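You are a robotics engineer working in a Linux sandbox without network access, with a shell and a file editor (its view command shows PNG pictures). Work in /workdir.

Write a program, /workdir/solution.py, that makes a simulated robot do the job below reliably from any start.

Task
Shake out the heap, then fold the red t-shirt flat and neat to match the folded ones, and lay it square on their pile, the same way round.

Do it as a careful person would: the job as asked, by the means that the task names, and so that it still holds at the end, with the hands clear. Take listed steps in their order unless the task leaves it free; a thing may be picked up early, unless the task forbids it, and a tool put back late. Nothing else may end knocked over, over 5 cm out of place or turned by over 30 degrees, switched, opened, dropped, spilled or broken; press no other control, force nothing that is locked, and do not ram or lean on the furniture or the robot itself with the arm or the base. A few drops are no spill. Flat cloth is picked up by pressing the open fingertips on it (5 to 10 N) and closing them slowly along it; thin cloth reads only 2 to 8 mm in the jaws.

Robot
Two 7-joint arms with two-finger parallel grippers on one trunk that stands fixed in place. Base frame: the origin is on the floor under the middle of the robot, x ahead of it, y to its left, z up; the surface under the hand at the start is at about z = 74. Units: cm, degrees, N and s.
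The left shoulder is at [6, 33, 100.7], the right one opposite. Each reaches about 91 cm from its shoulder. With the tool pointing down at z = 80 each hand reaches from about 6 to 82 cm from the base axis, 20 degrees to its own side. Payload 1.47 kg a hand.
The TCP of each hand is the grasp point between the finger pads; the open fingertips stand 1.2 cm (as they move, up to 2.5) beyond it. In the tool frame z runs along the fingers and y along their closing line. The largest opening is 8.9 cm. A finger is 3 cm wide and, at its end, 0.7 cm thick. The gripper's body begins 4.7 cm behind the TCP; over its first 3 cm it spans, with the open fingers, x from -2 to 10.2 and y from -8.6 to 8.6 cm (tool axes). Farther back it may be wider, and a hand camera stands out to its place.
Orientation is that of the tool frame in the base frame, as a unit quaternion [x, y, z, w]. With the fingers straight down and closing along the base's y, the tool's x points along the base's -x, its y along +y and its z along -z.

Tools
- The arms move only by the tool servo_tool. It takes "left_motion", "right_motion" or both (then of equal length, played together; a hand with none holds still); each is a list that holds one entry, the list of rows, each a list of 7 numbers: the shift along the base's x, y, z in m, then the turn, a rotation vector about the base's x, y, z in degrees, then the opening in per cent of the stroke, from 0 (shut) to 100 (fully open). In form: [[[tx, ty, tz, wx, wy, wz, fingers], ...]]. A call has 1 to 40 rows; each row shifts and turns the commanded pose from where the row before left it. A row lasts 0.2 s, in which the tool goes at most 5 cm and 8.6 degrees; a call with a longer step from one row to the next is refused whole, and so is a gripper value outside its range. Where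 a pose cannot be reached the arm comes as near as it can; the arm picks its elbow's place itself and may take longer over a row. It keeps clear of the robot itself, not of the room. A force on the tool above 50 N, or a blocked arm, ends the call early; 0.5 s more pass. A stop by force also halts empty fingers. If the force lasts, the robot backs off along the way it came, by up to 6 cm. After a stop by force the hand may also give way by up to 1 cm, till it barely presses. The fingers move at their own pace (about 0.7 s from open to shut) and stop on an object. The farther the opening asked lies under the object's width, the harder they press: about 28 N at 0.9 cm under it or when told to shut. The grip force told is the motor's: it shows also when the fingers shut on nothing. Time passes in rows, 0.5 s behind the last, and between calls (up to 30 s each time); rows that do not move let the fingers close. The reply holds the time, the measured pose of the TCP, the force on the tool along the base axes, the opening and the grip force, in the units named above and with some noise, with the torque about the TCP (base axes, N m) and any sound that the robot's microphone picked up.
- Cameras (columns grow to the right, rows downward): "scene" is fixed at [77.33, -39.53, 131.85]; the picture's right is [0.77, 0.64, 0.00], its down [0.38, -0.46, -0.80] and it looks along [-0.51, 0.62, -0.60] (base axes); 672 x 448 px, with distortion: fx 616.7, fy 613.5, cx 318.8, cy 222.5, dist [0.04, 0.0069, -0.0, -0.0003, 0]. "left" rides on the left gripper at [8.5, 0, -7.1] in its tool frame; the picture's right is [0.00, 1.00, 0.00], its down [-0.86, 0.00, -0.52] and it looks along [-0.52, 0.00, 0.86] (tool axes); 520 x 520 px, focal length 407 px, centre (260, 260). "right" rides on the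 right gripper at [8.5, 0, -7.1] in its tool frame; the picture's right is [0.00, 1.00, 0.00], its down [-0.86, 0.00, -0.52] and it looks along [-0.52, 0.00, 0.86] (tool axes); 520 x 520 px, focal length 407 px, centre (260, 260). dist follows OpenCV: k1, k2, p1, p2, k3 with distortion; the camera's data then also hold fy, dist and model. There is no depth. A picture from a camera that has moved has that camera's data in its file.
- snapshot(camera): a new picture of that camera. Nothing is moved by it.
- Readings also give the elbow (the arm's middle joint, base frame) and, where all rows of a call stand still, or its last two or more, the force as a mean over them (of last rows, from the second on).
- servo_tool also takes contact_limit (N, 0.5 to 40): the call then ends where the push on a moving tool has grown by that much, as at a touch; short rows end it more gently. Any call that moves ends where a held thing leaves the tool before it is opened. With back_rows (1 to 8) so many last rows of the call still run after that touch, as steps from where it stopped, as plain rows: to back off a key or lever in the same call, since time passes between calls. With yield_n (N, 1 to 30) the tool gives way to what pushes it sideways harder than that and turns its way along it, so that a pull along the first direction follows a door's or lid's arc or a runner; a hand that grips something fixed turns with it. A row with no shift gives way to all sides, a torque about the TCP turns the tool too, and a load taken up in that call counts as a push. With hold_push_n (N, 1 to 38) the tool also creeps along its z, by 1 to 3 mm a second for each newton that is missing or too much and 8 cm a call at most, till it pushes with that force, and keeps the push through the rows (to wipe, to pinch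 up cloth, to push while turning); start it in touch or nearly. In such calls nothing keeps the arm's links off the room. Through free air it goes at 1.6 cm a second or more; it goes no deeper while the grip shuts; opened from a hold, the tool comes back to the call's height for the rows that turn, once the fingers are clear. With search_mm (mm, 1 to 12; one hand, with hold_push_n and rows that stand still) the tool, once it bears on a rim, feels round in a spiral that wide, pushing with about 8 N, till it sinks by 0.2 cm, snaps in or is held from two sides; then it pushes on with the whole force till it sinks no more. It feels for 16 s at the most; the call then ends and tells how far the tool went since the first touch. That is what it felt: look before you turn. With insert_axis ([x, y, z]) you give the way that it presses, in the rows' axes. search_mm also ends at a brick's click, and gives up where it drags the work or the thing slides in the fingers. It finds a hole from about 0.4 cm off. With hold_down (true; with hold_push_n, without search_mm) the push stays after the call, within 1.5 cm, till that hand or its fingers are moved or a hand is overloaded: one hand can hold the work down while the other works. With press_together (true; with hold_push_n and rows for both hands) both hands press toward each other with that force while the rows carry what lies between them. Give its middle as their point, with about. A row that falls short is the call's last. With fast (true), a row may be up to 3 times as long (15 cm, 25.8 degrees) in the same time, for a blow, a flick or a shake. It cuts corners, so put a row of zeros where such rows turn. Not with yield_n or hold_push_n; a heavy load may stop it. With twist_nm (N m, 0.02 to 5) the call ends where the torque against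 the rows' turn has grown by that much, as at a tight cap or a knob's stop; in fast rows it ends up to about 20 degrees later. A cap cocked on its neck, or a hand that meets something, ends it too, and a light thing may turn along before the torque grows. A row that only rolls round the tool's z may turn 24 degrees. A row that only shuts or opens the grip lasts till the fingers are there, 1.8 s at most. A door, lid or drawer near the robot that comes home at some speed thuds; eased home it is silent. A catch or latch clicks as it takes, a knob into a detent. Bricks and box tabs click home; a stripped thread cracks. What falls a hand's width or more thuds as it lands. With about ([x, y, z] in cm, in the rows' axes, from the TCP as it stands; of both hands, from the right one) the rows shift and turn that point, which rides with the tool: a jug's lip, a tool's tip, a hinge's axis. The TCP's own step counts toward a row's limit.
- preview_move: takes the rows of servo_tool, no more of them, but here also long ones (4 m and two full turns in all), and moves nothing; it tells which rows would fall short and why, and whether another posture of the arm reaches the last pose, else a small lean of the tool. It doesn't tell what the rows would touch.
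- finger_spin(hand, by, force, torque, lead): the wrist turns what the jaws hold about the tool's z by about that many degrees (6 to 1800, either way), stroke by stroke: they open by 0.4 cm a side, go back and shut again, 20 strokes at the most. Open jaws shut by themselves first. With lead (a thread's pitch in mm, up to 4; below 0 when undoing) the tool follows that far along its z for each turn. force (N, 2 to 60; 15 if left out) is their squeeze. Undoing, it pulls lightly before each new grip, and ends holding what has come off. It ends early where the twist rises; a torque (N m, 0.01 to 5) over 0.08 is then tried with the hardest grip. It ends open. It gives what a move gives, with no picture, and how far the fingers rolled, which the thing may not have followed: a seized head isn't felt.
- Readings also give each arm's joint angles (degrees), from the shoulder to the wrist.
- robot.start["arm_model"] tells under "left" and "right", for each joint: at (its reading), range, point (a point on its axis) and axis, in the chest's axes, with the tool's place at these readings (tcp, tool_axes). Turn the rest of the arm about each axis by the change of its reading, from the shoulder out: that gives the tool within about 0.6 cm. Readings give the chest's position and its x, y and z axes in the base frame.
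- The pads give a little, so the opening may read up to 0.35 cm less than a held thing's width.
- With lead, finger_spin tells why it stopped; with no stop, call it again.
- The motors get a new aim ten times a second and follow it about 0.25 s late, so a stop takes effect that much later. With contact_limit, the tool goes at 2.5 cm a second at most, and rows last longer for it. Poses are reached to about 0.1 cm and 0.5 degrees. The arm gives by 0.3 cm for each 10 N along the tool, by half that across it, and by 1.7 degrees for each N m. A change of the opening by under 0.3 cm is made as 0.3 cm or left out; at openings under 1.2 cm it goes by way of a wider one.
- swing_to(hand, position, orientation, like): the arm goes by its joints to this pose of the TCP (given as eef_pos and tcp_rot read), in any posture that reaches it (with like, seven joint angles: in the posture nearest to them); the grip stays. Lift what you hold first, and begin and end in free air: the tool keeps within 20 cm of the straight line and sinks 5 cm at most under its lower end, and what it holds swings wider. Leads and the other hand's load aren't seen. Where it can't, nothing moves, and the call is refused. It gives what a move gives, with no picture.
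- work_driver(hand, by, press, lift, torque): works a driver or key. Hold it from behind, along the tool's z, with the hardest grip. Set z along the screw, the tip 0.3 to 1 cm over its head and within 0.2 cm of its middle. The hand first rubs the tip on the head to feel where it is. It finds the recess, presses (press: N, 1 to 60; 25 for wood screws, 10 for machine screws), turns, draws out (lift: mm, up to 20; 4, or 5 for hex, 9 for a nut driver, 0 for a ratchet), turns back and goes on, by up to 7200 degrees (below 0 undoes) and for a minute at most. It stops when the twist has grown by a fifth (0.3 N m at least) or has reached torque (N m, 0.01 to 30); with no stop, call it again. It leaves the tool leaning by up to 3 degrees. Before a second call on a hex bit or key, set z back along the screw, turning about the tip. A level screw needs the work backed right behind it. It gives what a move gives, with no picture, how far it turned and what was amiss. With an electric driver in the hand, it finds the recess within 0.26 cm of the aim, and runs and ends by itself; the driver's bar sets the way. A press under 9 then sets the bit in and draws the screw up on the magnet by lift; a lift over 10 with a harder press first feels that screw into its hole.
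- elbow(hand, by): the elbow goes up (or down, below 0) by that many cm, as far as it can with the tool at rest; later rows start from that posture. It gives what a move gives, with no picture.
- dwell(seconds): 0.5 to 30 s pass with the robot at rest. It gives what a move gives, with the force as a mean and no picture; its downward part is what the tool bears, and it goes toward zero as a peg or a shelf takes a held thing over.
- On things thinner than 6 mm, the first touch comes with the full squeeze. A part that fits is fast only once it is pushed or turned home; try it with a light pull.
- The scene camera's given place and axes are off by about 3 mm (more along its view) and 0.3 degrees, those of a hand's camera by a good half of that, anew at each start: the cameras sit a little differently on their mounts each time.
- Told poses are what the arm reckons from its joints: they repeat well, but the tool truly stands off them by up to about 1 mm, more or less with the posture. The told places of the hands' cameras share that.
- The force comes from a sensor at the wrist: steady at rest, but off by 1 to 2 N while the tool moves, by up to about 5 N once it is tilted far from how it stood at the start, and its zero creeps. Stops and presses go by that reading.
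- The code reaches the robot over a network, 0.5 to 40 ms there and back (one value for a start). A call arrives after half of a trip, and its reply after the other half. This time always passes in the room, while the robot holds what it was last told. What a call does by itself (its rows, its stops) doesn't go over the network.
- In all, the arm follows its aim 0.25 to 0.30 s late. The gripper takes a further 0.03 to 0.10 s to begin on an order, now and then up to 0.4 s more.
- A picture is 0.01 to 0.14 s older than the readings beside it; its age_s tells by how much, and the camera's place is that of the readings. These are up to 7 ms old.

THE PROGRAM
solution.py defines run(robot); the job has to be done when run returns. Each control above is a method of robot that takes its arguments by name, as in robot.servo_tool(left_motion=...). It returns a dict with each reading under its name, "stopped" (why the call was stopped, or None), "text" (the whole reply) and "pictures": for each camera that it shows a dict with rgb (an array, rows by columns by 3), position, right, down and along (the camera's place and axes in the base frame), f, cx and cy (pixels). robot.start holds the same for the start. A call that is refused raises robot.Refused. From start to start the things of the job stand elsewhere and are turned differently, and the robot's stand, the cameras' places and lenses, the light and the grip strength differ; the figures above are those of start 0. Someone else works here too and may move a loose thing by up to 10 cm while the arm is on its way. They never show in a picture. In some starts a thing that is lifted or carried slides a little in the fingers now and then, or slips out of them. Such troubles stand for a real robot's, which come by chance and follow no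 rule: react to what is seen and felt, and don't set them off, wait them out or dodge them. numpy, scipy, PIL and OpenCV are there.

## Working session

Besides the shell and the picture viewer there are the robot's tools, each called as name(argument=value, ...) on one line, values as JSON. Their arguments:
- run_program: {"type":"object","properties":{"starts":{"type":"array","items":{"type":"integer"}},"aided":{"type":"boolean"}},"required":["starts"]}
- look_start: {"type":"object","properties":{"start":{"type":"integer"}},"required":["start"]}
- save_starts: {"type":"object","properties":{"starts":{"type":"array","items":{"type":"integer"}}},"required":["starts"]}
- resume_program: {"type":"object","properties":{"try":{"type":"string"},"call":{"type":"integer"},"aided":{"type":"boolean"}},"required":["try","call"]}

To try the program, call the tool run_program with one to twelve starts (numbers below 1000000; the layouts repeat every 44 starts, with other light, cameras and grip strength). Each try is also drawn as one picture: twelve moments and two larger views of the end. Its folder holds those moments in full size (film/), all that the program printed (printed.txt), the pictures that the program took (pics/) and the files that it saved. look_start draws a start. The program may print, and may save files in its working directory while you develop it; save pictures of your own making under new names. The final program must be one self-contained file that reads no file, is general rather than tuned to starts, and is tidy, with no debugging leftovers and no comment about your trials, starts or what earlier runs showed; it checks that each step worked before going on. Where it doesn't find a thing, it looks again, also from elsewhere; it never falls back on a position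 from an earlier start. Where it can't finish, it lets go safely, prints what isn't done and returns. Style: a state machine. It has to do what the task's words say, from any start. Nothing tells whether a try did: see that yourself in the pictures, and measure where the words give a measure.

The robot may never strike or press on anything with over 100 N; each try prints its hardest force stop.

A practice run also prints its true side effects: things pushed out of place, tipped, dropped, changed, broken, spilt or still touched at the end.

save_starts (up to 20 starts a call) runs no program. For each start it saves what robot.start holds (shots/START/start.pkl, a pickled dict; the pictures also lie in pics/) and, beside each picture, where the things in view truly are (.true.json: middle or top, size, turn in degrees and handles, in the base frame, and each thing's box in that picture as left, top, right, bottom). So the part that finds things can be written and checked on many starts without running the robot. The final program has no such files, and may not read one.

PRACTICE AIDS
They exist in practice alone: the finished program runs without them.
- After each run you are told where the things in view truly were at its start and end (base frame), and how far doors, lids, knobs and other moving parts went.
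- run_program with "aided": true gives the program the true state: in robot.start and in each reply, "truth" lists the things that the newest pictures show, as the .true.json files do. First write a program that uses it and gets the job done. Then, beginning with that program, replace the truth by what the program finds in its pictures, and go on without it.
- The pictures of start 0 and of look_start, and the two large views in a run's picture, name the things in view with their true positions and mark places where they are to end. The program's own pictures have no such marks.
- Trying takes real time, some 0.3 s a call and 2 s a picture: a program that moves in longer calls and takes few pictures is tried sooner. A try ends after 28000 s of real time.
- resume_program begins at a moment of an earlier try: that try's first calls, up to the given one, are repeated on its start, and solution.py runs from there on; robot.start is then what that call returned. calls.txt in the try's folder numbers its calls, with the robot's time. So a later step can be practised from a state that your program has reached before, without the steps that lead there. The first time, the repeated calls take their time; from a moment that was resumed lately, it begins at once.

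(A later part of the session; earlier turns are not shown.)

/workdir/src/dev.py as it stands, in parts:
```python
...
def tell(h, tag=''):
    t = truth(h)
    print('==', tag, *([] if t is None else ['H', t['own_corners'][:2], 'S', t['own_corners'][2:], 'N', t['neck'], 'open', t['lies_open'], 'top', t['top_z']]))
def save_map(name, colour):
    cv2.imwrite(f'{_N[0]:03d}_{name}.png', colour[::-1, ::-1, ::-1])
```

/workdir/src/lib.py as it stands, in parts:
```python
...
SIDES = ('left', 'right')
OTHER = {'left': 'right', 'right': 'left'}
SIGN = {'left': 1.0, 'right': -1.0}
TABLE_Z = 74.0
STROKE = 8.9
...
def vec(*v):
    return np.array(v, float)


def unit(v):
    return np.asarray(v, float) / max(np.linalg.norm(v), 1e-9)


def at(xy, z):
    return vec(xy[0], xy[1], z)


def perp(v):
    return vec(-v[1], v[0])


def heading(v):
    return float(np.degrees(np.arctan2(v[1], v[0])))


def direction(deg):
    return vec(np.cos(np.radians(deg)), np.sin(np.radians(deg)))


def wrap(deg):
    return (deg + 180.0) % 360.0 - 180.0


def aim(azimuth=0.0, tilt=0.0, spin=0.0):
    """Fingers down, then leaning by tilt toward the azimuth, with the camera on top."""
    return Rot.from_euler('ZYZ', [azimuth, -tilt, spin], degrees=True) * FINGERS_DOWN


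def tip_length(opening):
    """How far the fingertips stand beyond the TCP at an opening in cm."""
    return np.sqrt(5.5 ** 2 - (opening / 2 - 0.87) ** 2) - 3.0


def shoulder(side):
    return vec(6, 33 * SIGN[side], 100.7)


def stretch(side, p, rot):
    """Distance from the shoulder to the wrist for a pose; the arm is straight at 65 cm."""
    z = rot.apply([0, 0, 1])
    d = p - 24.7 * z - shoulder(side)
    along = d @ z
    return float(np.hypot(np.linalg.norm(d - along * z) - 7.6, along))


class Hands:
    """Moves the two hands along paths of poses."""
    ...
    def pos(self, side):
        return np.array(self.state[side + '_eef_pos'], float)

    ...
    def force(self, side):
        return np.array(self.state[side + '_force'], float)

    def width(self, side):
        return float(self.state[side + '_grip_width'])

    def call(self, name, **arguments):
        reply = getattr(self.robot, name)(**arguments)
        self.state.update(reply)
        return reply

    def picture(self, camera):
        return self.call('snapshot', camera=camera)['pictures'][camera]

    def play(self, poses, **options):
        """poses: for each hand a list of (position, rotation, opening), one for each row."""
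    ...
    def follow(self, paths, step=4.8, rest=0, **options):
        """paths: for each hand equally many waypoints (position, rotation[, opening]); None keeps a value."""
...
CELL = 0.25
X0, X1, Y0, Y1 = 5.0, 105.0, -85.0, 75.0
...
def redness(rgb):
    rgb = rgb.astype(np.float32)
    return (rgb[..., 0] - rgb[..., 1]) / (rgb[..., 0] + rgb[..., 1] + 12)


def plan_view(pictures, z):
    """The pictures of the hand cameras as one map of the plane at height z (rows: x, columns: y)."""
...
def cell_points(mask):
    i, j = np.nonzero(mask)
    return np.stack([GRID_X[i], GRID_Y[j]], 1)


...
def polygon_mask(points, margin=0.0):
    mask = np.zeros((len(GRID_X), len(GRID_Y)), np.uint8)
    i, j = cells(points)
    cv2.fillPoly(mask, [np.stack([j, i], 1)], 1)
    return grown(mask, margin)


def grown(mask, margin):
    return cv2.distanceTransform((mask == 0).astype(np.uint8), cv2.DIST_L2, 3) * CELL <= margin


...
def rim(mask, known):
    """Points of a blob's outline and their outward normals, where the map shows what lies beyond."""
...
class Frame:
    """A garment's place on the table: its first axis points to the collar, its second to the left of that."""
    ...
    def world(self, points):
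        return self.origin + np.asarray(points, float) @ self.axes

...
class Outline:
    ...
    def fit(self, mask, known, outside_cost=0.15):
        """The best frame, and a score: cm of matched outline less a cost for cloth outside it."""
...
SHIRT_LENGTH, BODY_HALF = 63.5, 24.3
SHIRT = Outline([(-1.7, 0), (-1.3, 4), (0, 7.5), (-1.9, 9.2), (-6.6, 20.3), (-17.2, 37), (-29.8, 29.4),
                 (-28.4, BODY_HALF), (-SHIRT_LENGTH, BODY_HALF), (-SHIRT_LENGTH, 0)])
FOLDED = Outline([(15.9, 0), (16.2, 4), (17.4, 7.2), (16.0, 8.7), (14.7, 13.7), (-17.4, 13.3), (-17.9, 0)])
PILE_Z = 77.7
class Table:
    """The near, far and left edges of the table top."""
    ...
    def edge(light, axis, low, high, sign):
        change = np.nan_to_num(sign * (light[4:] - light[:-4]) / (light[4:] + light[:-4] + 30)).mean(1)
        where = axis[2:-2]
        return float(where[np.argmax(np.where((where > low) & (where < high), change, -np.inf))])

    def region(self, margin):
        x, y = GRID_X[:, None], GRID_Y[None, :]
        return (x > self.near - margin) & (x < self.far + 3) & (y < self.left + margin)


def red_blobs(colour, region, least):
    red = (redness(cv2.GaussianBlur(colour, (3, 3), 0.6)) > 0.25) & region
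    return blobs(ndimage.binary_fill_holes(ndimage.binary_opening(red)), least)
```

View /workdir/tmp/m.png

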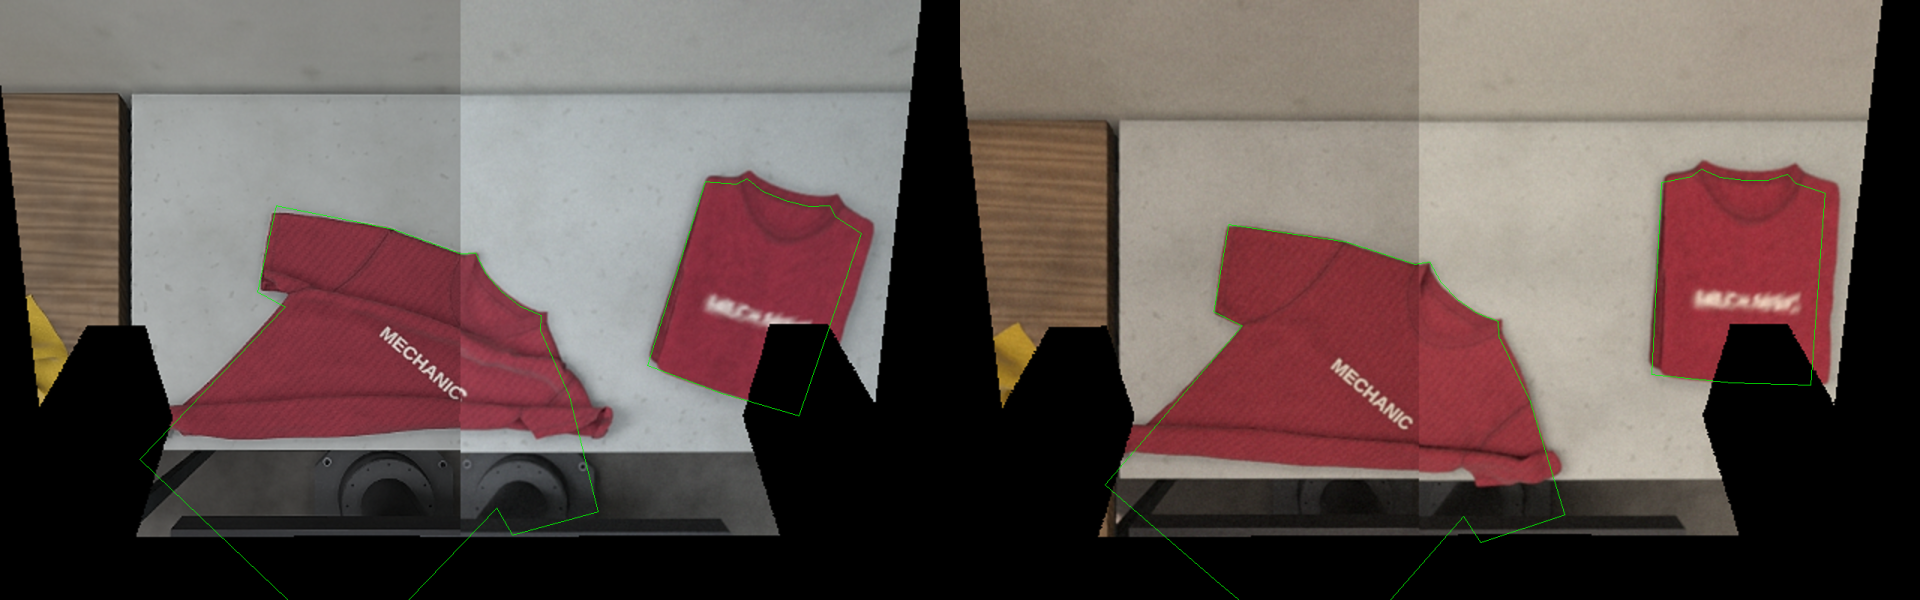

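```bash
cd /workdir; cat > src/job.py <<'EOF'

# ---------------------------------------------------------------- the job

REACH = 60.5
FOLD_WIDTH, FOLD_LENGTH = 28.0, 36.3


class Slipped(Exception):
    """A hand came up empty or lost the cloth."""


def leaning(side, p, yaw, least=0.0):
    """The tool turned to yaw, leaning away from its shoulder just enough to reach p."""
    azimuth = heading(p[:2] - shoulder(side)[:2])
    for tilt in np.arange(least, 121, 4):
        rot = aim(azimuth, tilt, yaw - azimuth)
        if stretch(side, p, rot) < REACH:
            return rot
    return aim(azimuth, np.degrees(np.arctan2(np.linalg.norm(p[:2] - shoulder(side)[:2]), shoulder(side)[2] - p[2])), yaw - azimuth)


def pinch_stance(side, xy, closing, later_turn=0.0):
    """Yaw and lean that put both fingertips down at xy, closing as nearly as reach allows along closing."""
    outward = heading(xy - shoulder(side)[:2])
    options = []
    for flip in (90, -90):
        for twist in range(-90, 91, 10):
            yaw = heading(closing) + flip + twist
            spin = wrap(yaw - outward)
            wind = max(abs(spin), abs(wrap(yaw - outward) + later_turn))
            for tilt in range(0, 61, 10):
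                if wind < 150 and stretch(side, at(xy, 80), aim(yaw, tilt)) < REACH + 1:
                    options.append((abs(twist) + 0.5 * tilt + 0.05 * wind, outward + spin, tilt))
                    break
    return min(options)[1:] if options else (outward, 60)


class View:
    """What the hand cameras show of the shirt."""

    def __init__(self, pictures, table, pile):
        self.colour, seen = plan_view(pictures, TABLE_Z + 0.4)
        self.known = seen & table.region(8) & ~polygon_mask(pile.world(FOLDED.corners), 3.0)
        parts = red_blobs(self.colour, self.known, 40)
        self.mask = parts[0] if parts else None
        self.points = cell_points(self.mask) if parts else None

    def tip(self, score):
        """A place to pinch just inside the end of the cloth that scores highest, and the way that end points."""
        end = self.points[np.argmax(score)]
        way = unit(end - self.points[np.linalg.norm(self.points - end, axis=1) < 8].mean(0))
        return end - 2.7 * way, way

    def print_area(self):
        inner = ~grown(~self.mask, 1.0)
        return np.sum(inner & (redness(self.colour) < 0.2)) * CELL ** 2


class Job:
    def __init__(self, robot):
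        self.hands = Hands(robot)
        self.table = self.pile = self.view = self.frame = None
        self.yaw = {s: 0.0 for s in SIDES}

    # ---- looking

    def lookout(self, side):
        near, left = (self.table.near, self.table.left) if self.table else (27.0, 52.0)
        return vec(near + 17, left - (22 if side == 'left' else 60), 133), aim(0, 40), STROKE

    def look(self):
        self.hands.follow({s: [self.lookout(s)] for s in SIDES})
        self.view = View([self.hands.picture(s) for s in SIDES], self.table, self.pile)
        return self.view

    def find_pile(self, picture):
        colour, seen = plan_view([picture], PILE_Z)
        fits = [FOLDED.fit(m, seen, 0.01) for m in red_blobs(colour, self.table.region(0), 500)]
        frame, score = max(fits, key=lambda item: item[1], default=(None, 0))
        print('pile', frame.origin, frame.angle, score)
        return frame if score > 60 else None

    def free_middle(self):
        """The middle of the free stretch of table between the pile and the table's left edge."""
        right = max(self.pile.world(FOLDED.corners)[:, 1].max(), self.table.left - 80)
        return (self.table.left + right) / 2

    # ---- handling

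    def pinch(self, spots, opening=5.0, later_turn=0.0, floor=TABLE_Z):
        """spots: for each hand the place and the closing direction. Presses the fingertips down and shuts them."""
        hands, paths = self.hands, {}
        for side, (xy, closing) in spots.items():
            self.yaw[side], tilt = pinch_stance(side, xy, closing, later_turn)
            rot = aim(self.yaw[side], tilt)
            low = at(xy, floor + 0.9 + 1.5 * np.sin(np.radians(tilt))) - tip_length(opening) * rot.apply([0, 0, 1])
            above = low + vec(0, 0, 12)
            paths[side] = [(above, leaning(side, above, self.yaw[side], tilt), opening), (low + vec(0, 0, 4), rot), (low, rot)]
        hands.follow(paths)
        rest = {s: hands.force(s)[2] for s in spots}
        press = dict(hold_push_n=7.0, insert_axis=[0, 0, -1])
        for _ in range(4):
            hands.follow({s: [(None, None)] for s in spots}, rest=3, **press)
            if all(hands.force(s)[2] - rest[s] > 4 for s in spots):
                break
        widths = np.linspace(opening, 0, 6)[1:]
        hands.play({s: [(hands.pos(s) + vec(0, 0, 0.04 * (k + 1)), hands.rot(s), w) for k, w in enumerate(widths)] for s in spots}, **press)

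    def carry(self, paths, **options):
        """paths: for each hand the waypoints of its grip, with a least lean as an optional fourth number."""
        self.hands.follow({s: [(vec(*p[:3]), leaning(s, vec(*p[:3]), self.yaw[s], *p[3:])) for p in points] for s, points in paths.items()}, **options)
        if any(self.hands.width(s) < 0.08 for s in paths):
            raise Slipped

    def carry_line(self, middles, span, **options):
        """Carries the held edge, which runs along y, through the given places of its middle."""
        self.carry({s: [vec(*m) + vec(0, SIGN[s] * span / 2, 0) for m in middles] for s in SIDES}, **options)

    def lift_line(self, middle, span):
        hands = self.hands
        self.carry({s: [hands.pos(s) + vec(0, 0, 9)] for s in SIDES})
        turn = wrap(90 - heading(hands.pos('left') - hands.pos('right')))
        for side in SIDES:
            self.yaw[side] += turn
        self.carry_line([middle], span)

    def tighten(self, most):
        """Draws the hands apart till the cloth between them is taut; returns their distance."""
        hands = self.hands
        self.hands.follow({s: [(hands.pos(s) + vec(0, SIGN[s] * most / 2, 0), None)] for s in SIDES}, contact_limit=3.5)
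        return float(np.linalg.norm(hands.pos('left') - hands.pos('right')))

    def shake(self, sides, times, depth=12.0):
        hands = self.hands
        hands.play({s: [(hands.pos(s) - vec(0, 0, dz), hands.rot(s), 0.0) for dz in (depth, 0) * times + (0,)] for s in sides}, fast=True)

    def let_go(self, sides, opening=4.5):
        hands = self.hands
        hands.follow({s: [(hands.pos(s) + vec(0, 0, 0.05), None, opening)] for s in sides}, rest=1)
        hands.follow({s: [(hands.pos(s) + vec(0, 0, 9) - 3 * hands.rot(s).apply([0, 0, 1]), None)] for s in sides})

    # ---- states

    def survey(self):
        hands = self.hands
        for side in SIDES:
            position, rot, _ = self.lookout(side)
            position[1] = 22 if side == 'left' else -42
            hands.call('swing_to', hand=side, position=position.tolist(), orientation=rot.as_quat().tolist(), like=[0, -20, 0, 90, 0, 70, 0])
        pictures = [hands.picture(s) for s in SIDES]
        self.table = Table(pictures)
        print('table', vars(self.table))
        self.pile = self.find_pile(pictures[1])
        return 'shake_out'

    def shake_out(self):
        hands, table = self.hands, self.table
        view = self.look()
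        middle = view.points.mean(0)
        spot, way = view.tip(np.linalg.norm(view.points - middle, axis=1))
        note(self, 'heap', spots=[spot])
        self.pinch({'right': (spot, perp(way))}, 6.0)
        x = float(np.clip(table.near + 20, 42, 49))
        y = self.free_middle() - 12
        self.carry({'right': [hands.pos('right') + vec(0, 0, 14)]})
        self.yaw['right'] = 30.0
        aside = vec(40, y + 50, 135)
        hands.follow({'left': [(aside, aim(0, 50))]})
        self.carry({'right': [at(spot, 112), (x, y, 162)]})
        self.shake(['right'], 3)
        self.carry({'right': [(x, y, 152), (x, y - 34, 116)]})
        hands.follow({'left': [(vec(x - 3, y + 14, 122), aim(0, 35))]})
        view = self.view = View([hands.picture('left')], table, self.pile)
        spot, way = view.tip(np.linalg.norm(view.points - hands.pos('right')[:2], axis=1))
        note(self, 'strip', spots=[spot])
        self.pinch({'left': (spot, perp(way))}, 6.0)
        self.carry({'left': [hands.pos('left') + vec(0, 0, 15)]})
        self.yaw = {'left': 0.0, 'right': 0.0}
        y = self.free_middle()
        self.carry_line([(x + 4, y, 132)], 66)
        span = self.tighten(20) - 3
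        print('span', span)
        self.carry_line([(x + 4, y, 132)], span)
        self.shake(SIDES, 2)
        end = max(table.near + 5, 30)
        y = min(y, table.left - 6 - span / 2)
        self.carry_line([(end + 43, y, 120), (end + 6, y, 86), (end, y, 80)], span)
        self.let_go(SIDES)
        return 'read'

    def read(self):
        view = self.look()
        self.frame, score = SHIRT.fit(view.mask, view.known)
        print('fit', self.frame.origin, self.frame.angle, score, 'print', view.print_area())
        note(self, 'read', polys=[self.frame.world(SHIRT.corners)])
        if abs(abs(self.frame.angle) - 90) < 15 and score > 110 and view.print_area() > 8:
            return 'fold_sides'
        return 'spread'

    def spread(self):
        view, frame, table = self.view, self.frame, self.table
        misses = SHIRT.misses(frame, *rim(view.mask, view.known))
        flank = min((1, -1), key=lambda k: np.minimum(misses[k * SHIRT.points[:, 1] > 14], 3).mean())
        top = frame.world((-9.0, 19.3 * flank))
        corner = frame.world((-SHIRT_LENGTH, BODY_HALF * flank))
        along = (view.points - corner) @ unit(corner - frame.world((-35, 0)))
        hem, way = view.tip(along - 2 * np.maximum(np.linalg.norm(view.points - corner, axis=1) - 12, 0))
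        note(self, 'spread', spots=[top, hem])
        collar_side = 'left' if top[1] > hem[1] else 'right'
        turn = wrap(90 - heading(SIGN[collar_side] * (top - hem)))
        self.pinch({collar_side: (top, perp(frame.up)), OTHER[collar_side]: (hem, perp(way))}, later_turn=turn)
        y = self.free_middle() - 3.5 * SIGN[collar_side]
        self.lift_line((42, y, 138), 46)
        span = self.tighten(14) - 1.5
        print('span', span)
        self.carry_line([(42, y, 138)], span)
        self.shake(SIDES, 2)
        start, end = max(table.near - 8, 26), min(table.far - 8, 79)
        self.carry_line([(start, y, 134), (start, y, 120), (end - 5, y, 83), (end, y, 78)], span)
        self.let_go(SIDES)
        return 'read'

    def fold_sides(self):
        view, frame, table, hands = self.view, self.frame, self.table, self.hands
        flank = -np.sign(perp(frame.up)[0])
        line = flank * FOLD_WIDTH / 2
        local = frame.local(view.points)
        lane = local[np.abs(local[:, 1] - line) < 1.0, 0]
        top, hem = frame.world((lane.max() - 2.2, line)), frame.world((lane.min() + 2.2, line))
        print('lane', lane.max(), lane.min())
        note(self, 'fold', spots=[top, hem])
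        collar_side = 'left' if top[1] > hem[1] else 'right'
        self.pinch({collar_side: (top, perp(frame.up)), OTHER[collar_side]: (hem, perp(frame.up))})
        span = float(np.linalg.norm(top - hem))
        y = self.free_middle() - 2 * SIGN[collar_side]
        end = max(table.near + 5, 32)
        turn = end + 40.5
        self.lift_line((turn - 42, y, 130), span)
        snap(self, 'scene', 'left', 'right')
        self.carry_line([(turn - 8, y, 103), (turn, y, 101)], span)
        snap(self, 'scene')
        self.carry_line([(turn - 12, y, 101)], span)
        snap(self, 'scene')
        self.carry_line([(turn - 26, y, 93), (end + 3, y, 81), (end, y, 77.5)], span)
        snap(self, 'scene')
        self.let_go(SIDES)
        self.look()
        note(self, 'strip')
        snap(self, 'scene')
        return 'done'

    def run(self, state='survey'):
        for _ in range(9):
            if state == 'done':
                break
            print('STATE', state)
            try:
                state = getattr(self, state)()
            except Slipped:
                print('SLIPPED')
                snap(self, 'scene', 'left', 'right')
                return
EOF
cat >> src/dev.py <<'EOF'
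def snap(job, *cams):
    for c in cams: job.hands.picture(c)
    tell(job.hands)
def note(job, name, polys=(), spots=(), colour=None):
    tell(job.hands, name)
    S = 2
    im = cv2.resize(job.view.colour if colour is None else colour, None, fx=S, fy=S, interpolation=cv2.INTER_CUBIC)
    px = lambda P: np.round(((np.atleast_2d(P) - (X0, Y0)) / CELL * S + (S - 1) / 2)[:, ::-1]).astype(int)
    for P in polys: cv2.polylines(im, [px(P)], True, (0, 255, 0), 1)
    for p in spots: cv2.circle(im, tuple(int(v) for v in px(p)[0]), 4, (0, 255, 255), -1)
    t = job.table
    i0, i1 = max(int((t.near - 8 - X0) * 8), 0), int((t.far + 2 - X0) * 8)
    j1 = int((t.left + 6 - Y0) * 8); j0 = max(j1 - (1080 if name.startswith('p') else 720), 0)
    save_map(name, im[i0:i1, j0:j1])
EOF
cat > src/main.py <<'EOF'

def run(robot):
    Job(robot).run()
EOF
cat > build.sh <<'EOF'
#!/bin/bash
cd /workdir; cat src/lib.py src/job.py src/dev.py ${1:-src/main.py} > solution.py; python3 -c "import solution"; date
EOF
chmod +x build.sh; ./build.sh
cat > tmp/fake.py <<'EOF'
# kinematic stand-in for the robot, to catch crashes before spending simulator time
import sys, pickle, numpy as np, os
sys.path.insert(0,'/workdir')
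from scipy.spatial.transform import Rotation as Rot
class Fake:
    class Refused(Exception): pass
    def __init__(s, pics, start='/workdir/shots/1/start.pkl'):
        s.start=pickle.load(open(start,'rb')); s.st={k:v for k,v in s.start.items() if k!='pictures'}; s.pics=list(pics)
    def out(s,**k): return {**s.st,'text':'','stopped':None,'pictures':{},**k}
    def swing_to(s,hand,position,orientation,like=None):
        s.st[hand+'_eef_pos']=position; s.st[hand+'_tcp_rot']=orientation; return s.out()
    def servo_tool(s,**k):
        import solution as S
        for h in ('left','right'):
            for r in k.get(h+'_motion',[[]])[0]:
                m=3 if k.get('fast') else 1
                assert np.linalg.norm(r[:3])<=.05*m and np.linalg.norm(r[3:6])<=8.6*m,r
                s.st[h+'_eef_pos']=list(np.array(s.st[h+'_eef_pos'])+100*np.array(r[:3]))
                q=Rot.from_rotvec(r[3:6],degrees=True)*Rot.from_quat(s.st[h+'_tcp_rot']); s.st[h+'_tcp_rot']=list(q.as_quat())
                s.st[h+'_grip_width']=max(.3,r[6]*.089)
                d=S.stretch(h,np.array(s.st[h+'_eef_pos']),q)
                if d>63.5 or d<16: print('   REACH',h,np.round(s.st[h+'_eef_pos']),round(d,1))
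            s.st[h+'_force']=[0,0,7 if 'hold_push_n' in k else 0]
        s.st['clock']+=0.5+.2*max(len(v[0]) for kk,v in k.items() if kk.endswith('motion'))
        return s.out()
    def dwell(s,seconds): return s.out()
    def snapshot(s,camera):
        if camera=='scene': return s.out(pictures={camera:s.start['pictures']['scene']})
        f=s.pics.pop(0) if len(s.pics)>2 else s.pics[camera=='right']
        return s.out(pictures={camera:pickle.load(open(f,'rb'))['pic']})
EOF
mkdir -p tmp/w; cd tmp/w; python3 -c "
import sys; sys.path.insert(0,'/workdir/tmp'); from fake import *
import solution as S
d='/workdir/runs/006_start1/s'
j=S.Job(Fake([d+n+'.pkl' for n in ['003_left','004_right','003_left','004_right','015_left','029_left','030_right']]))
j.survey(); j.shake_out(); j.read(); j.spread(); j.frame=S.Frame((55,-15),-90); j.fold_sides()
" | grep -v '^#\|^     [lr]'
```

```text
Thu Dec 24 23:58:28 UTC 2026
     TEXT 
     TEXT 
table {'near': 25.0, 'far': 84.75, 'left': 48.5}
pile [ 58.9 -54.8] -3.6089092691237568 94.46604488173824
     TEXT 
== heap
     TEXT 
     TEXT 
     TEXT 
     TEXT 
     TEXT 
     TEXT 
     TEXT 
     TEXT 
     TEXT 
== strip
     TEXT 
     TEXT 
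     TEXT 
     TEXT 
     TEXT 
     TEXT 
span 83.0
     TEXT 
     TEXT 
     TEXT 
     TEXT 
     TEXT 
     TEXT 
fit [56.2 -9.2] -40.776715817320564 112.46524422451438 print 29.1875
== read
== spread
     TEXT 
     TEXT 
     TEXT 
     TEXT 
     TEXT 
     TEXT 
span 58.5
     TEXT 
     TEXT 
     TEXT 
     TEXT 
     TEXT 
lane 4.499999999999999 -52.25
== fold
     TEXT 
     TEXT 
     TEXT 
     TEXT 
     TEXT 
== 
     TEXT 
== 
     TEXT 
== 
     TEXT 
== 
     TEXT 
     TEXT 
     TEXT 
== strip
== 
```

run_program(starts=[1,9,2,0], aided=true)

```text
start 1: the program ran to its end; ended at 182 s after 73 calls; force stops 0; side effects: none; picture: runs/007_start1/film.png
truly, at the start (base frame, cm): red work t-shirt middle [47.3, -13.2, 78.4], its own corners (two of the hem, then the upper outer ends) [[56.7, -12.5, 74.3], [46.3, -15.1, 74.2], [55.4, -0.7, 75.2], [54.2, -19.2, 74.1]], the middle of its top edge [36.4, -10.1, 74.4], 12% lying open
truly, at the end (base frame, cm): red work t-shirt middle [59.4, 8.3, 74.5], its own corners (two of the hem, then the upper outer ends) [[75.8, 36.8, 76.3], [47.0, 39.0, 74.2], [26.2, -9.1, 74.3], [63.5, -7.0, 75.2]], the middle of its top edge [62.2, -22.0, 74.2], 77% lying open
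60]
#63 servo n=2  t=159.0 (+1.0, wall 8/908) 
     l [43.9 37.1 85.6] F[ 0.  -0.3 -0.6] w0.48 j[  7  -7 -13 144  -2  43 -52]
     r [ 41.8 -13.   85.2] F[ 0.1  0.4 -0.3] w0.43 j[ 42  -1 -13 139   0  42 -56]
#64 servo n=11  t=162.0 (+3.0, wall 28/936) 
     l [ 42.   34.7 138. ] F[ 0.  -0.3 -0.5] w0.43 j[  8 -16  -6  68  -4 104 -46]
     r [ 42.2 -11.3 138.1] F[-0.8  0.7 -0.8] w0.43 j[ 42  -9  -8  64  -2  98 -56]
#65 servo n=2 {'contact_limit': 3.5} t=164.9 (+2.9, wall 18/954) STOP stopped in row 2 (right hand): the force on the tool changed by as much as was asked; the commanded pose now lies on the row's line, as far along as the tool got
     l [ 42.1  39.5 138. ] F[ 0.1 -2.8 -0.6] w0.43 j[  6 -16 -12  67  -2 104 -53]
     r [ 42.1 -15.9 138.1] F[-0.6  3.5 -0.7] w0.43 j[ 40 -14 -12  68  -1  98 -61]
     TEXT stopped in row 2 (right hand): the force on the tool changed by as much as was asked; the commanded pose now lies on the row's line, as far along as the tool got
span 53.96005860076241
#66 servo n=1  t=165.8 (+0.9, wall 5/959) 
     l [ 42.   38.8 138. ] F[ 0.4 -1.2 -0.4] w0.43 j[  6 -16  -9  68  -5 103 -51]
     r [ 42.1 -15.2 137.9] F[-0.4  2.2 -0.7] w0.43 j[ 40 -14  -9  70  -4  97 -59]
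#67 servo n=5 {'fast': True} t=168.0 (+2.2, wall 13/972) 
     l [ 42.   38.8 138. ] F[ 0.3 -1.8 -0.7] w0.43 j[  6 -16  -9  68  -5 104 -51]
     r [ 42.1 -15.3 138. ] F[-0.6  2.  -0.9] w0.43 j[ 38 -14  -8  70  -4  96 -60]
#68 servo n=22  t=173.8 (+5.8, wall 44/1016) 
     l [76.7 38.7 78. ] F[ 0.  -1.2  0.8] w0.43 j[  1  55  -9  67  10  50 -54]
     r [ 76.8 -15.3  77.9] F[-1.   1.8  0.2] w0.43 j[ 21  58 -12  66  14  46 -80]
#69 servo n=2  t=176.0 (+2.2, wall 13/1029) 
     l [76.6 38.7 78.1] F[0.2 0.  0.3] w4.44 j[  1  55  -9  68  10  50 -54]
     r [ 76.8 -15.3  78. ] F[-0.8  0.1  0. ] w4.44 j[ 22  57 -12  66  14  46 -80]
#70 servo n=3  t=178.1 (+2.1, wall 8/1037) 
     l [76.3 38.7 89.9] F[0.4 0.2 0.1] w4.44 j[  1  46 -10  63   8  63 -53]
     r [ 76.1 -15.5  89.8] F[-0.4  0.3  0.2] w4.44 j[ 22  47 -13  63  11  58 -79]
STATE read
#71 servo n=12  t=181.9 (+3.8, wall 3/1041) 
     l [ 42.3  26.3 133.1] F[0.2 0.  0.1] w8.88 j[  8 -37   4 105  -5  73  12]
     r [ 42.3 -11.7 132.9] F[-0.7  0.4  0.6] w8.88 j[ 38 -24   4  95 -25  79  41]
#72 snap left
#73 snap right
fit [ 62.5 -23.1] -91.60760302312559 100.77306594312488 print 25.6875
== read H [[75.8, 36.8, 76.3], [47.0, 39.0, 74.2]] S [[26.2, -9.1, 74.3], [63.5, -7.0, 75.2]] N [62.2, -22.0, 74.2] open 0.77 top 77.6

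start 9: the program ran to its end; ended at 178 s after 75 calls; force stops 0; side effects: none; picture: runs/007_start9/film.png
truly, at the start (base frame, cm): red work t-shirt middle [57.4, -13.2, 78.4], its own corners (two of the hem, then the upper outer ends) [[66.7, -12.5, 74.3], [56.3, -15.1, 74.2], [65.4, -0.7, 75.2], [64.2, -19.2, 74.1]], the middle of its top edge [46.4, -10.1, 74.4], 12% lying open; folded red t-shirt middle [60.7, -50.8, 76.9], turned -88.0 degrees; folded red t-shirt middle [62.4, -50.2, 74.9], turned -91.0 degrees
truly, at the end (base frame, cm): red work t-shirt middle [59.4, 4.0, 74.2], its own corners (two of the hem, then the upper outer ends) [[35.8, 38.9, 74.2], [77.4, 40.9, 74.8], [67.1, -12.1, 75.4], [31.4, -13.9, 67.8]], the middle of its top edge [62.3, -26.1, 74.2], 86% lying open
  14   8 138  -4  28 -48]
#65 servo n=2  t=156.6 (+1.1, wall 9/874) 
     l [50.9 39.  85.3] F[ 0.6 -0.2 -0.3] w0.32 j[ -8   6   1 130   0  44 -65]
     r [ 43.2 -12.6  85.4] F[0.2 0.1 0. ] w0.4 j[ 20   1   9 136   0  43 -50]
#66 servo n=12  t=159.7 (+3.1, wall 22/896) 
     l [ 42.   34.3 137.9] F[ 0.  -0.1  0.1] w0.32 j[ -6 -16   2  68   2 104 -51]
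     r [ 41.9 -11.7 138. ] F[ 0.1  0.4 -0.6] w0.4 j[ 21 -11   7  67   2  96 -59]
#67 servo n=2 {'contact_limit': 3.5} t=163.1 (+3.4, wall 20/916) STOP stopped in row 2 (left hand): the force on the tool changed by as much as was asked; the commanded pose now lies on the row's line, as far along as the tool got
     l [ 42.1  40.1 137.9] F[ 0.3 -3.2 -0.2] w0.32 j[ -8 -15  -5  67   4 104 -60]
     r [ 41.9 -17.6 138. ] F[ 0.2  3.4 -0.9] w0.4 j[ 19 -16   0  71   5  97 -66]
     TEXT stopped in row 2 (left hand): the force on the tool changed by as much as was asked; the commanded pose now lies on the row's line, as far along as the tool got
span 56.19014647233962
#68 servo n=1  t=163.8 (+0.7, wall 7/923) 
     l [ 42.   39.5 138. ] F[ 0.4 -1.7 -0.4] w0.32 j[ -8 -16  -2  68  -1 104 -57]
     r [ 42.  -16.9 138.1] F[-0.2  1.8 -0.8] w0.4 j[ 19 -15   3  70   2  97 -64]
#69 servo n=5 {'fast': True} t=166.0 (+2.2, wall 18/940) 
     l [ 42.   39.4 138.1] F[ 0.3 -1.9 -0.6] w0.32 j[ -6 -16  -2  68  -2 104 -57]
     r [ 42.  -16.9 138.1] F[-0.1  2.2 -0.9] w0.4 j[ 20 -15   3  70   2  97 -64]
#70 servo n=22  t=171.0 (+5.0, wall 36/976) 
     l [78.9 39.4 77.9] F[ 0.1 -1.2 -0.5] w0.32 j[ -4  54  -1  72   1  38 -54]
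     r [ 78.8 -16.8  78. ] F[-0.3  2.  -0.1] w0.4 j[ 12  55   1  72  -1  33 -75]
#71 servo n=2  t=172.4 (+1.4, wall 8/985) 
     l [78.9 39.4 78. ] F[ 0.2 -0.3  0.2] w4.48 j[ -4  54  -1  72   1  38 -54]
     r [ 78.9 -16.9  77.9] F[ 0.3 -0.1  0.5] w4.52 j[ 12  55   1  72  -1  33 -75]
#72 servo n=3  t=174.3 (+1.9, wall 9/994) 
     l [78.1 39.4 89.7] F[0.2 0.1 0. ] w4.48 j[ -4  43  -1  71   1  50 -54]
     r [ 77.9 -17.1  89.6] F[0.3 0.  0.2] w4.52 j[ 12  43   2  73  -1  44 -75]
STATE read
#73 servo n=11  t=178.0 (+3.7, wall 4/997) 
     l [ 51.6  25.8 133.1] F[0.2 0.1 0.2] w8.88 j[  1 -22   8  95  -3  67   9]
     r [ 51.6 -12.2 133.1] F[ 0.  -0.3  0.7] w8.88 j[ 24 -11   8  84 -19  73  32]
#74 snap left
#75 snap right
fit [56.7 39.8] 91.04260258296785 63.26649179717321 print 0.0
== read H [[35.8, 38.9, 74.2], [77.4, 40.9, 74.8]] S [[67.1, -12.1, 75.4], [31.4, -13.9, 67.8]] N [62.3, -26.1, 74.2] open 0.86 top 76.0

start 2: the program ran to its end; ended at 73 s after 39 calls; force stops 0; side effects: work shirt is still touched; picture: runs/007_start2/film.png
truly, at the start (base frame, cm): red work t-shirt middle [40.7, -3.7, 78.4], its own corners (two of the hem, then the upper outer ends) [[31.3, -4.5, 74.3], [41.7, -1.9, 74.2], [32.6, -16.2, 75.2], [33.8, 2.2, 74.1]], the middle of its top edge [51.6, -6.9, 74.4], 12% lying open; folded red t-shirt middle [53.0, -47.8, 76.9], turned -92.0 degrees; folded red t-shirt middle [54.7, -47.7, 74.9], turned -95.0 degrees
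truly, at the end (base frame, cm): red work t-shirt middle [42.7, 10.8, 75.4], its own corners (two of the hem, then the upper outer ends) [[28.2, 51.2, 83.1], [56.0, 19.6, 74.2], [30.2, -25.2, 74.3], [72.6, 22.2, 74.3]], the middle of its top edge [56.1, -11.2, 74.2], 58% lying open
1.4, wall 9/334) 
     l [30.  46.8 80.1] F[0.  0.  0.1] w4.52 j[-17 -19 -15 167  -9  31 -23]
     r [ 30.  -22.8  80.2] F[0.  0.  0.3] w4.49 j[  7 -23  20 170  14  33  13]
#28 servo n=3  t=57.8 (+1.2, wall 6/340) 
     l [30.  46.8 92. ] F[ 0.   0.1 -0.3] w4.52 j[-17 -38 -12 157  -8  60 -22]
     r [ 30.  -22.8  92.1] F[ 0.  -0.1  0.2] w4.49 j[  7 -43  15 159  12  63  13]
STATE read
#29 servo n=10  t=61.1 (+3.3, wall 4/344) 
     l [ 37.1  30.7 132.9] F[0.  0.5 0.1] w8.84 j[-10 -47   6 109   8  78  -4]
     r [ 37.   -7.3 133. ] F[ 0.2 -0.1  0.2] w8.87 j[ -4 -33  34  93  -2  80  31]
#30 snap left
#31 snap right
fit [ 57.5 -13.4] -47.87624718817199 101.66103956593199 print 29.8125
== read H [[28.0, 50.9, 74.2], [56.6, 19.1, 74.2]] S [[29.7, -24.9, 74.2], [73.3, 21.6, 74.3]] N [55.7, -11.8, 74.2] open 0.58 top 78.4
STATE spread
== spread H [[28.0, 50.9, 74.2], [56.6, 19.1, 74.2]] S [[29.7, -24.9, 74.2], [73.3, 21.6, 74.3]] N [55.7, -11.8, 74.2] open 0.58 top 78.4
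#32 servo n=22  t=67.1 (+6.0, wall 8/354) 
     l [29.4 48.5 77.2] F[0.1 0.5 0.2] w5.03 j[-61 -11  31 167  15  23  78]
     r [64.8  7.  77.7] F[0.2 0.3 0.2] w5.0 j[ 30  62  24  61 -57  66 106]
#33 servo n=4 {'hold_push_n': 7.0, 'insert_axis': [0, 0, -1]} t=68.5 (+1.4, wall 7/361) 
     l [29.4 48.5 76.3] F[0.1 0.2 3.8] w5.03 j[-62  -8  32 167  13  21  80]
     r [65.  7. 77.] F[-1.2 -1.2  8.3] w5.03 j[ 30  63  23  61 -58  65 106]
#34 servo n=4 {'hold_push_n': 7.0, 'insert_axis': [0, 0, -1]} t=70.4 (+1.9, wall 11/372) 
     l [29.5 48.6 76.3] F[0.  0.2 6.2] w5.0 j[-62  -8  32 167  12  20  80]
     r [65.  7. 77.] F[-1.1 -1.1  7.2] w5.03 j[ 30  63  23  61 -58  65 106]
#35 servo n=5 {'hold_push_n': 7.0, 'insert_axis': [0, 0, -1]} t=71.7 (+1.3, wall 7/379) STOP stopped in row 1 (left hand): the held thing left the tool; the commanded pose is now the measured one
     l [29.4 48.5 76.4] F[0.  0.2 0.2] w4.05 j[-62  -9  32 167  13  21  80]
     r [64.9  7.  77.2] F[ 0.1 -0.2  1.9] w3.81 j[ 30  63  23  60 -57  66 106]
     TEXT stopped in row 1 (left hand): the held thing left the tool; the commanded pose is now the measured one
#36 servo n=4  t=73.2 (+1.5, wall 9/388) 
     l [29.4 48.5 85.5] F[ 0.3 -0.3 -0.5] w0.44 j[-57 -30  25 163  17  46  76]
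     r [65.   7.  86.1] F[-0.2 -0.1  0.1] w0.0 j[ 10  53  40  70 -37  57  90]
SLIPPED
#37 snap scene
#38 snap left
#39 snap right
==  H [[28.2, 51.2, 83.1], [56.0, 19.6, 74.2]] S [[30.2, -25.2, 74.3], [72.6, 22.2, 74.3]] N [56.1, -11.2, 74.2] open 0.58 top 86.5

start 0: the program ran to its end; ended at 179 s after 74 calls; force stops 0; side effects: none; picture: runs/007_start0/film.png
truly, at the start (base frame, cm): red work t-shirt middle [50.7, -3.7, 78.4], its own corners (two of the hem, then the upper outer ends) [[41.3, -4.5, 74.3], [51.7, -1.9, 74.2], [42.6, -16.2, 75.2], [43.8, 2.2, 74.1]], the middle of its top edge [61.6, -6.9, 74.4], 12% lying open; folded red t-shirt middle [56.4, -51.2, 76.9], turned -106.0 degrees; folded red t-shirt middle [57.9, -50.5, 74.9], turned -109.0 degrees
truly, at the end (base frame, cm): red work t-shirt middle [61.4, 11.3, 74.4], its own corners (two of the hem, then the upper outer ends) [[77.9, 47.6, 74.7], [42.7, 47.1, 74.2], [28.6, -6.1, 73.8], [66.8, -5.8, 74.9]], the middle of its top edge [64.5, -18.9, 74.2], 83% lying open
  22 -59]
     r [ 46.4 -15.6  76.5] F[-2.  -0.5  8.4] w5.03 j[ 28  16  -5 135   2  29 -75]
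#63 servo n=5 {'hold_push_n': 7.0, 'insert_axis': [0, 0, -1]} t=153.1 (+3.7, wall 35/844) 
     l [37.9 42.4 76.7] F[-1.3 -1.   8.8] w0.37 j[  0   0 -16 157   1  23 -59]
     r [ 46.5 -15.5  76.7] F[-1.2  0.4  7. ] w0.37 j[ 28  16  -5 135   2  28 -75]
#64 servo n=2  t=154.9 (+1.8, wall 17/860) 
     l [37.7 42.4 85.4] F[ 0.5 -0.7 -0.3] w0.37 j[ -1 -17 -16 154  -7  43 -53]
     r [ 46.4 -15.6  85.3] F[-0.2  0.6 -0.6] w0.37 j[ 28   4  -5 132   0  44 -73]
#65 servo n=12  t=158.0 (+3.1, wall 30/891) 
     l [ 42.   39.2 137.9] F[ 0.   0.1 -1.1] w0.37 j[  4 -16  -8  68  -4 103 -57]
     r [ 42.   -6.8 138.1] F[-0.7  0.4 -1.5] w0.37 j[ 30 -10   4  69   2  90 -53]
#66 servo n=2 {'contact_limit': 3.5} t=161.3 (+3.3, wall 22/912) 
     l [ 42.   46.3 137.9] F[ 0.5 -1.2 -0.7] w0.37 j[  1 -13 -17  65  -1 104 -67]
     r [ 42.  -13.7 138. ] F[-0.4  2.2 -1.4] w0.37 j[ 27 -17  -2  75   6  91 -61]
span 58.50014416649346
#67 servo n=1  t=162.3 (+1.0, wall 9/921) 
     l [ 42.   45.6 138. ] F[ 0.1 -0.3 -0.8] w0.37 j[  1 -18 -12  72  -8  97 -64]
     r [ 42.  -13.1 138. ] F[-0.4  1.1 -1.6] w0.37 j[ 27 -12   1  67   0  97 -59]
#68 servo n=5 {'fast': True} t=165.2 (+2.9, wall 22/943) 
     l [ 42.   45.5 138.1] F[ 0.2 -0.4 -0.8] w0.37 j[  2 -18 -12  72  -8  97 -64]
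     r [ 42. -13. 138.] F[-0.4  1.2 -1.8] w0.37 j[ 29 -12   0  68   0  96 -58]
#69 servo n=22  t=170.9 (+5.7, wall 41/983) 
     l [78.9 45.5 77.9] F[-0.1 -0.1  0. ] w0.37 j[ -2  57 -11  68  14  40 -67]
     r [ 79.  -13.   78.1] F[-0.8  0.6 -1.3] w0.37 j[ 17  58  -3  67   5  36 -75]
#70 servo n=2  t=173.1 (+2.2, wall 12/996) 
     l [79.  45.5 77.9] F[ 0.   0.  -0.1] w4.56 j[ -2  57 -11  68  14  40 -67]
     r [ 78.8 -13.   78. ] F[-0.1  0.1 -1.3] w4.52 j[ 18  58  -3  68   5  35 -75]
#71 servo n=3  t=175.0 (+1.9, wall 5/1001) 
     l [78.2 45.4 89.7] F[0.1 0.3 0.1] w4.56 j[ -2  46 -12  67  11  52 -65]
     r [ 78.  -13.3  89.7] F[-0.6  0.2 -1.1] w4.52 j[ 17  46  -3  69   3  46 -74]
STATE read
#72 servo n=12  t=178.9 (+3.9, wall 2/1003) 
     l [ 46.9  30.8 133.1] F[ 0.5  0.2 -0.5] w8.87 j[  7 -31  -1 102  -5  69   6]
     r [ 47.   -7.2 133.2] F[-1.1  0.2 -2.2] w8.84 j[ 40 -12   4  83 -26  78  42]
#73 snap left
#74 snap right
fit [ 64. -22.] -90.62659128666037 79.94594716244265 print 30.125
== read H [[77.9, 47.6, 74.7], [42.7, 47.1, 74.2]] S [[28.6, -6.1, 73.8], [66.8, -5.8, 74.9]] N [64.5, -18.9, 74.2] open 0.83 top 76.7
```

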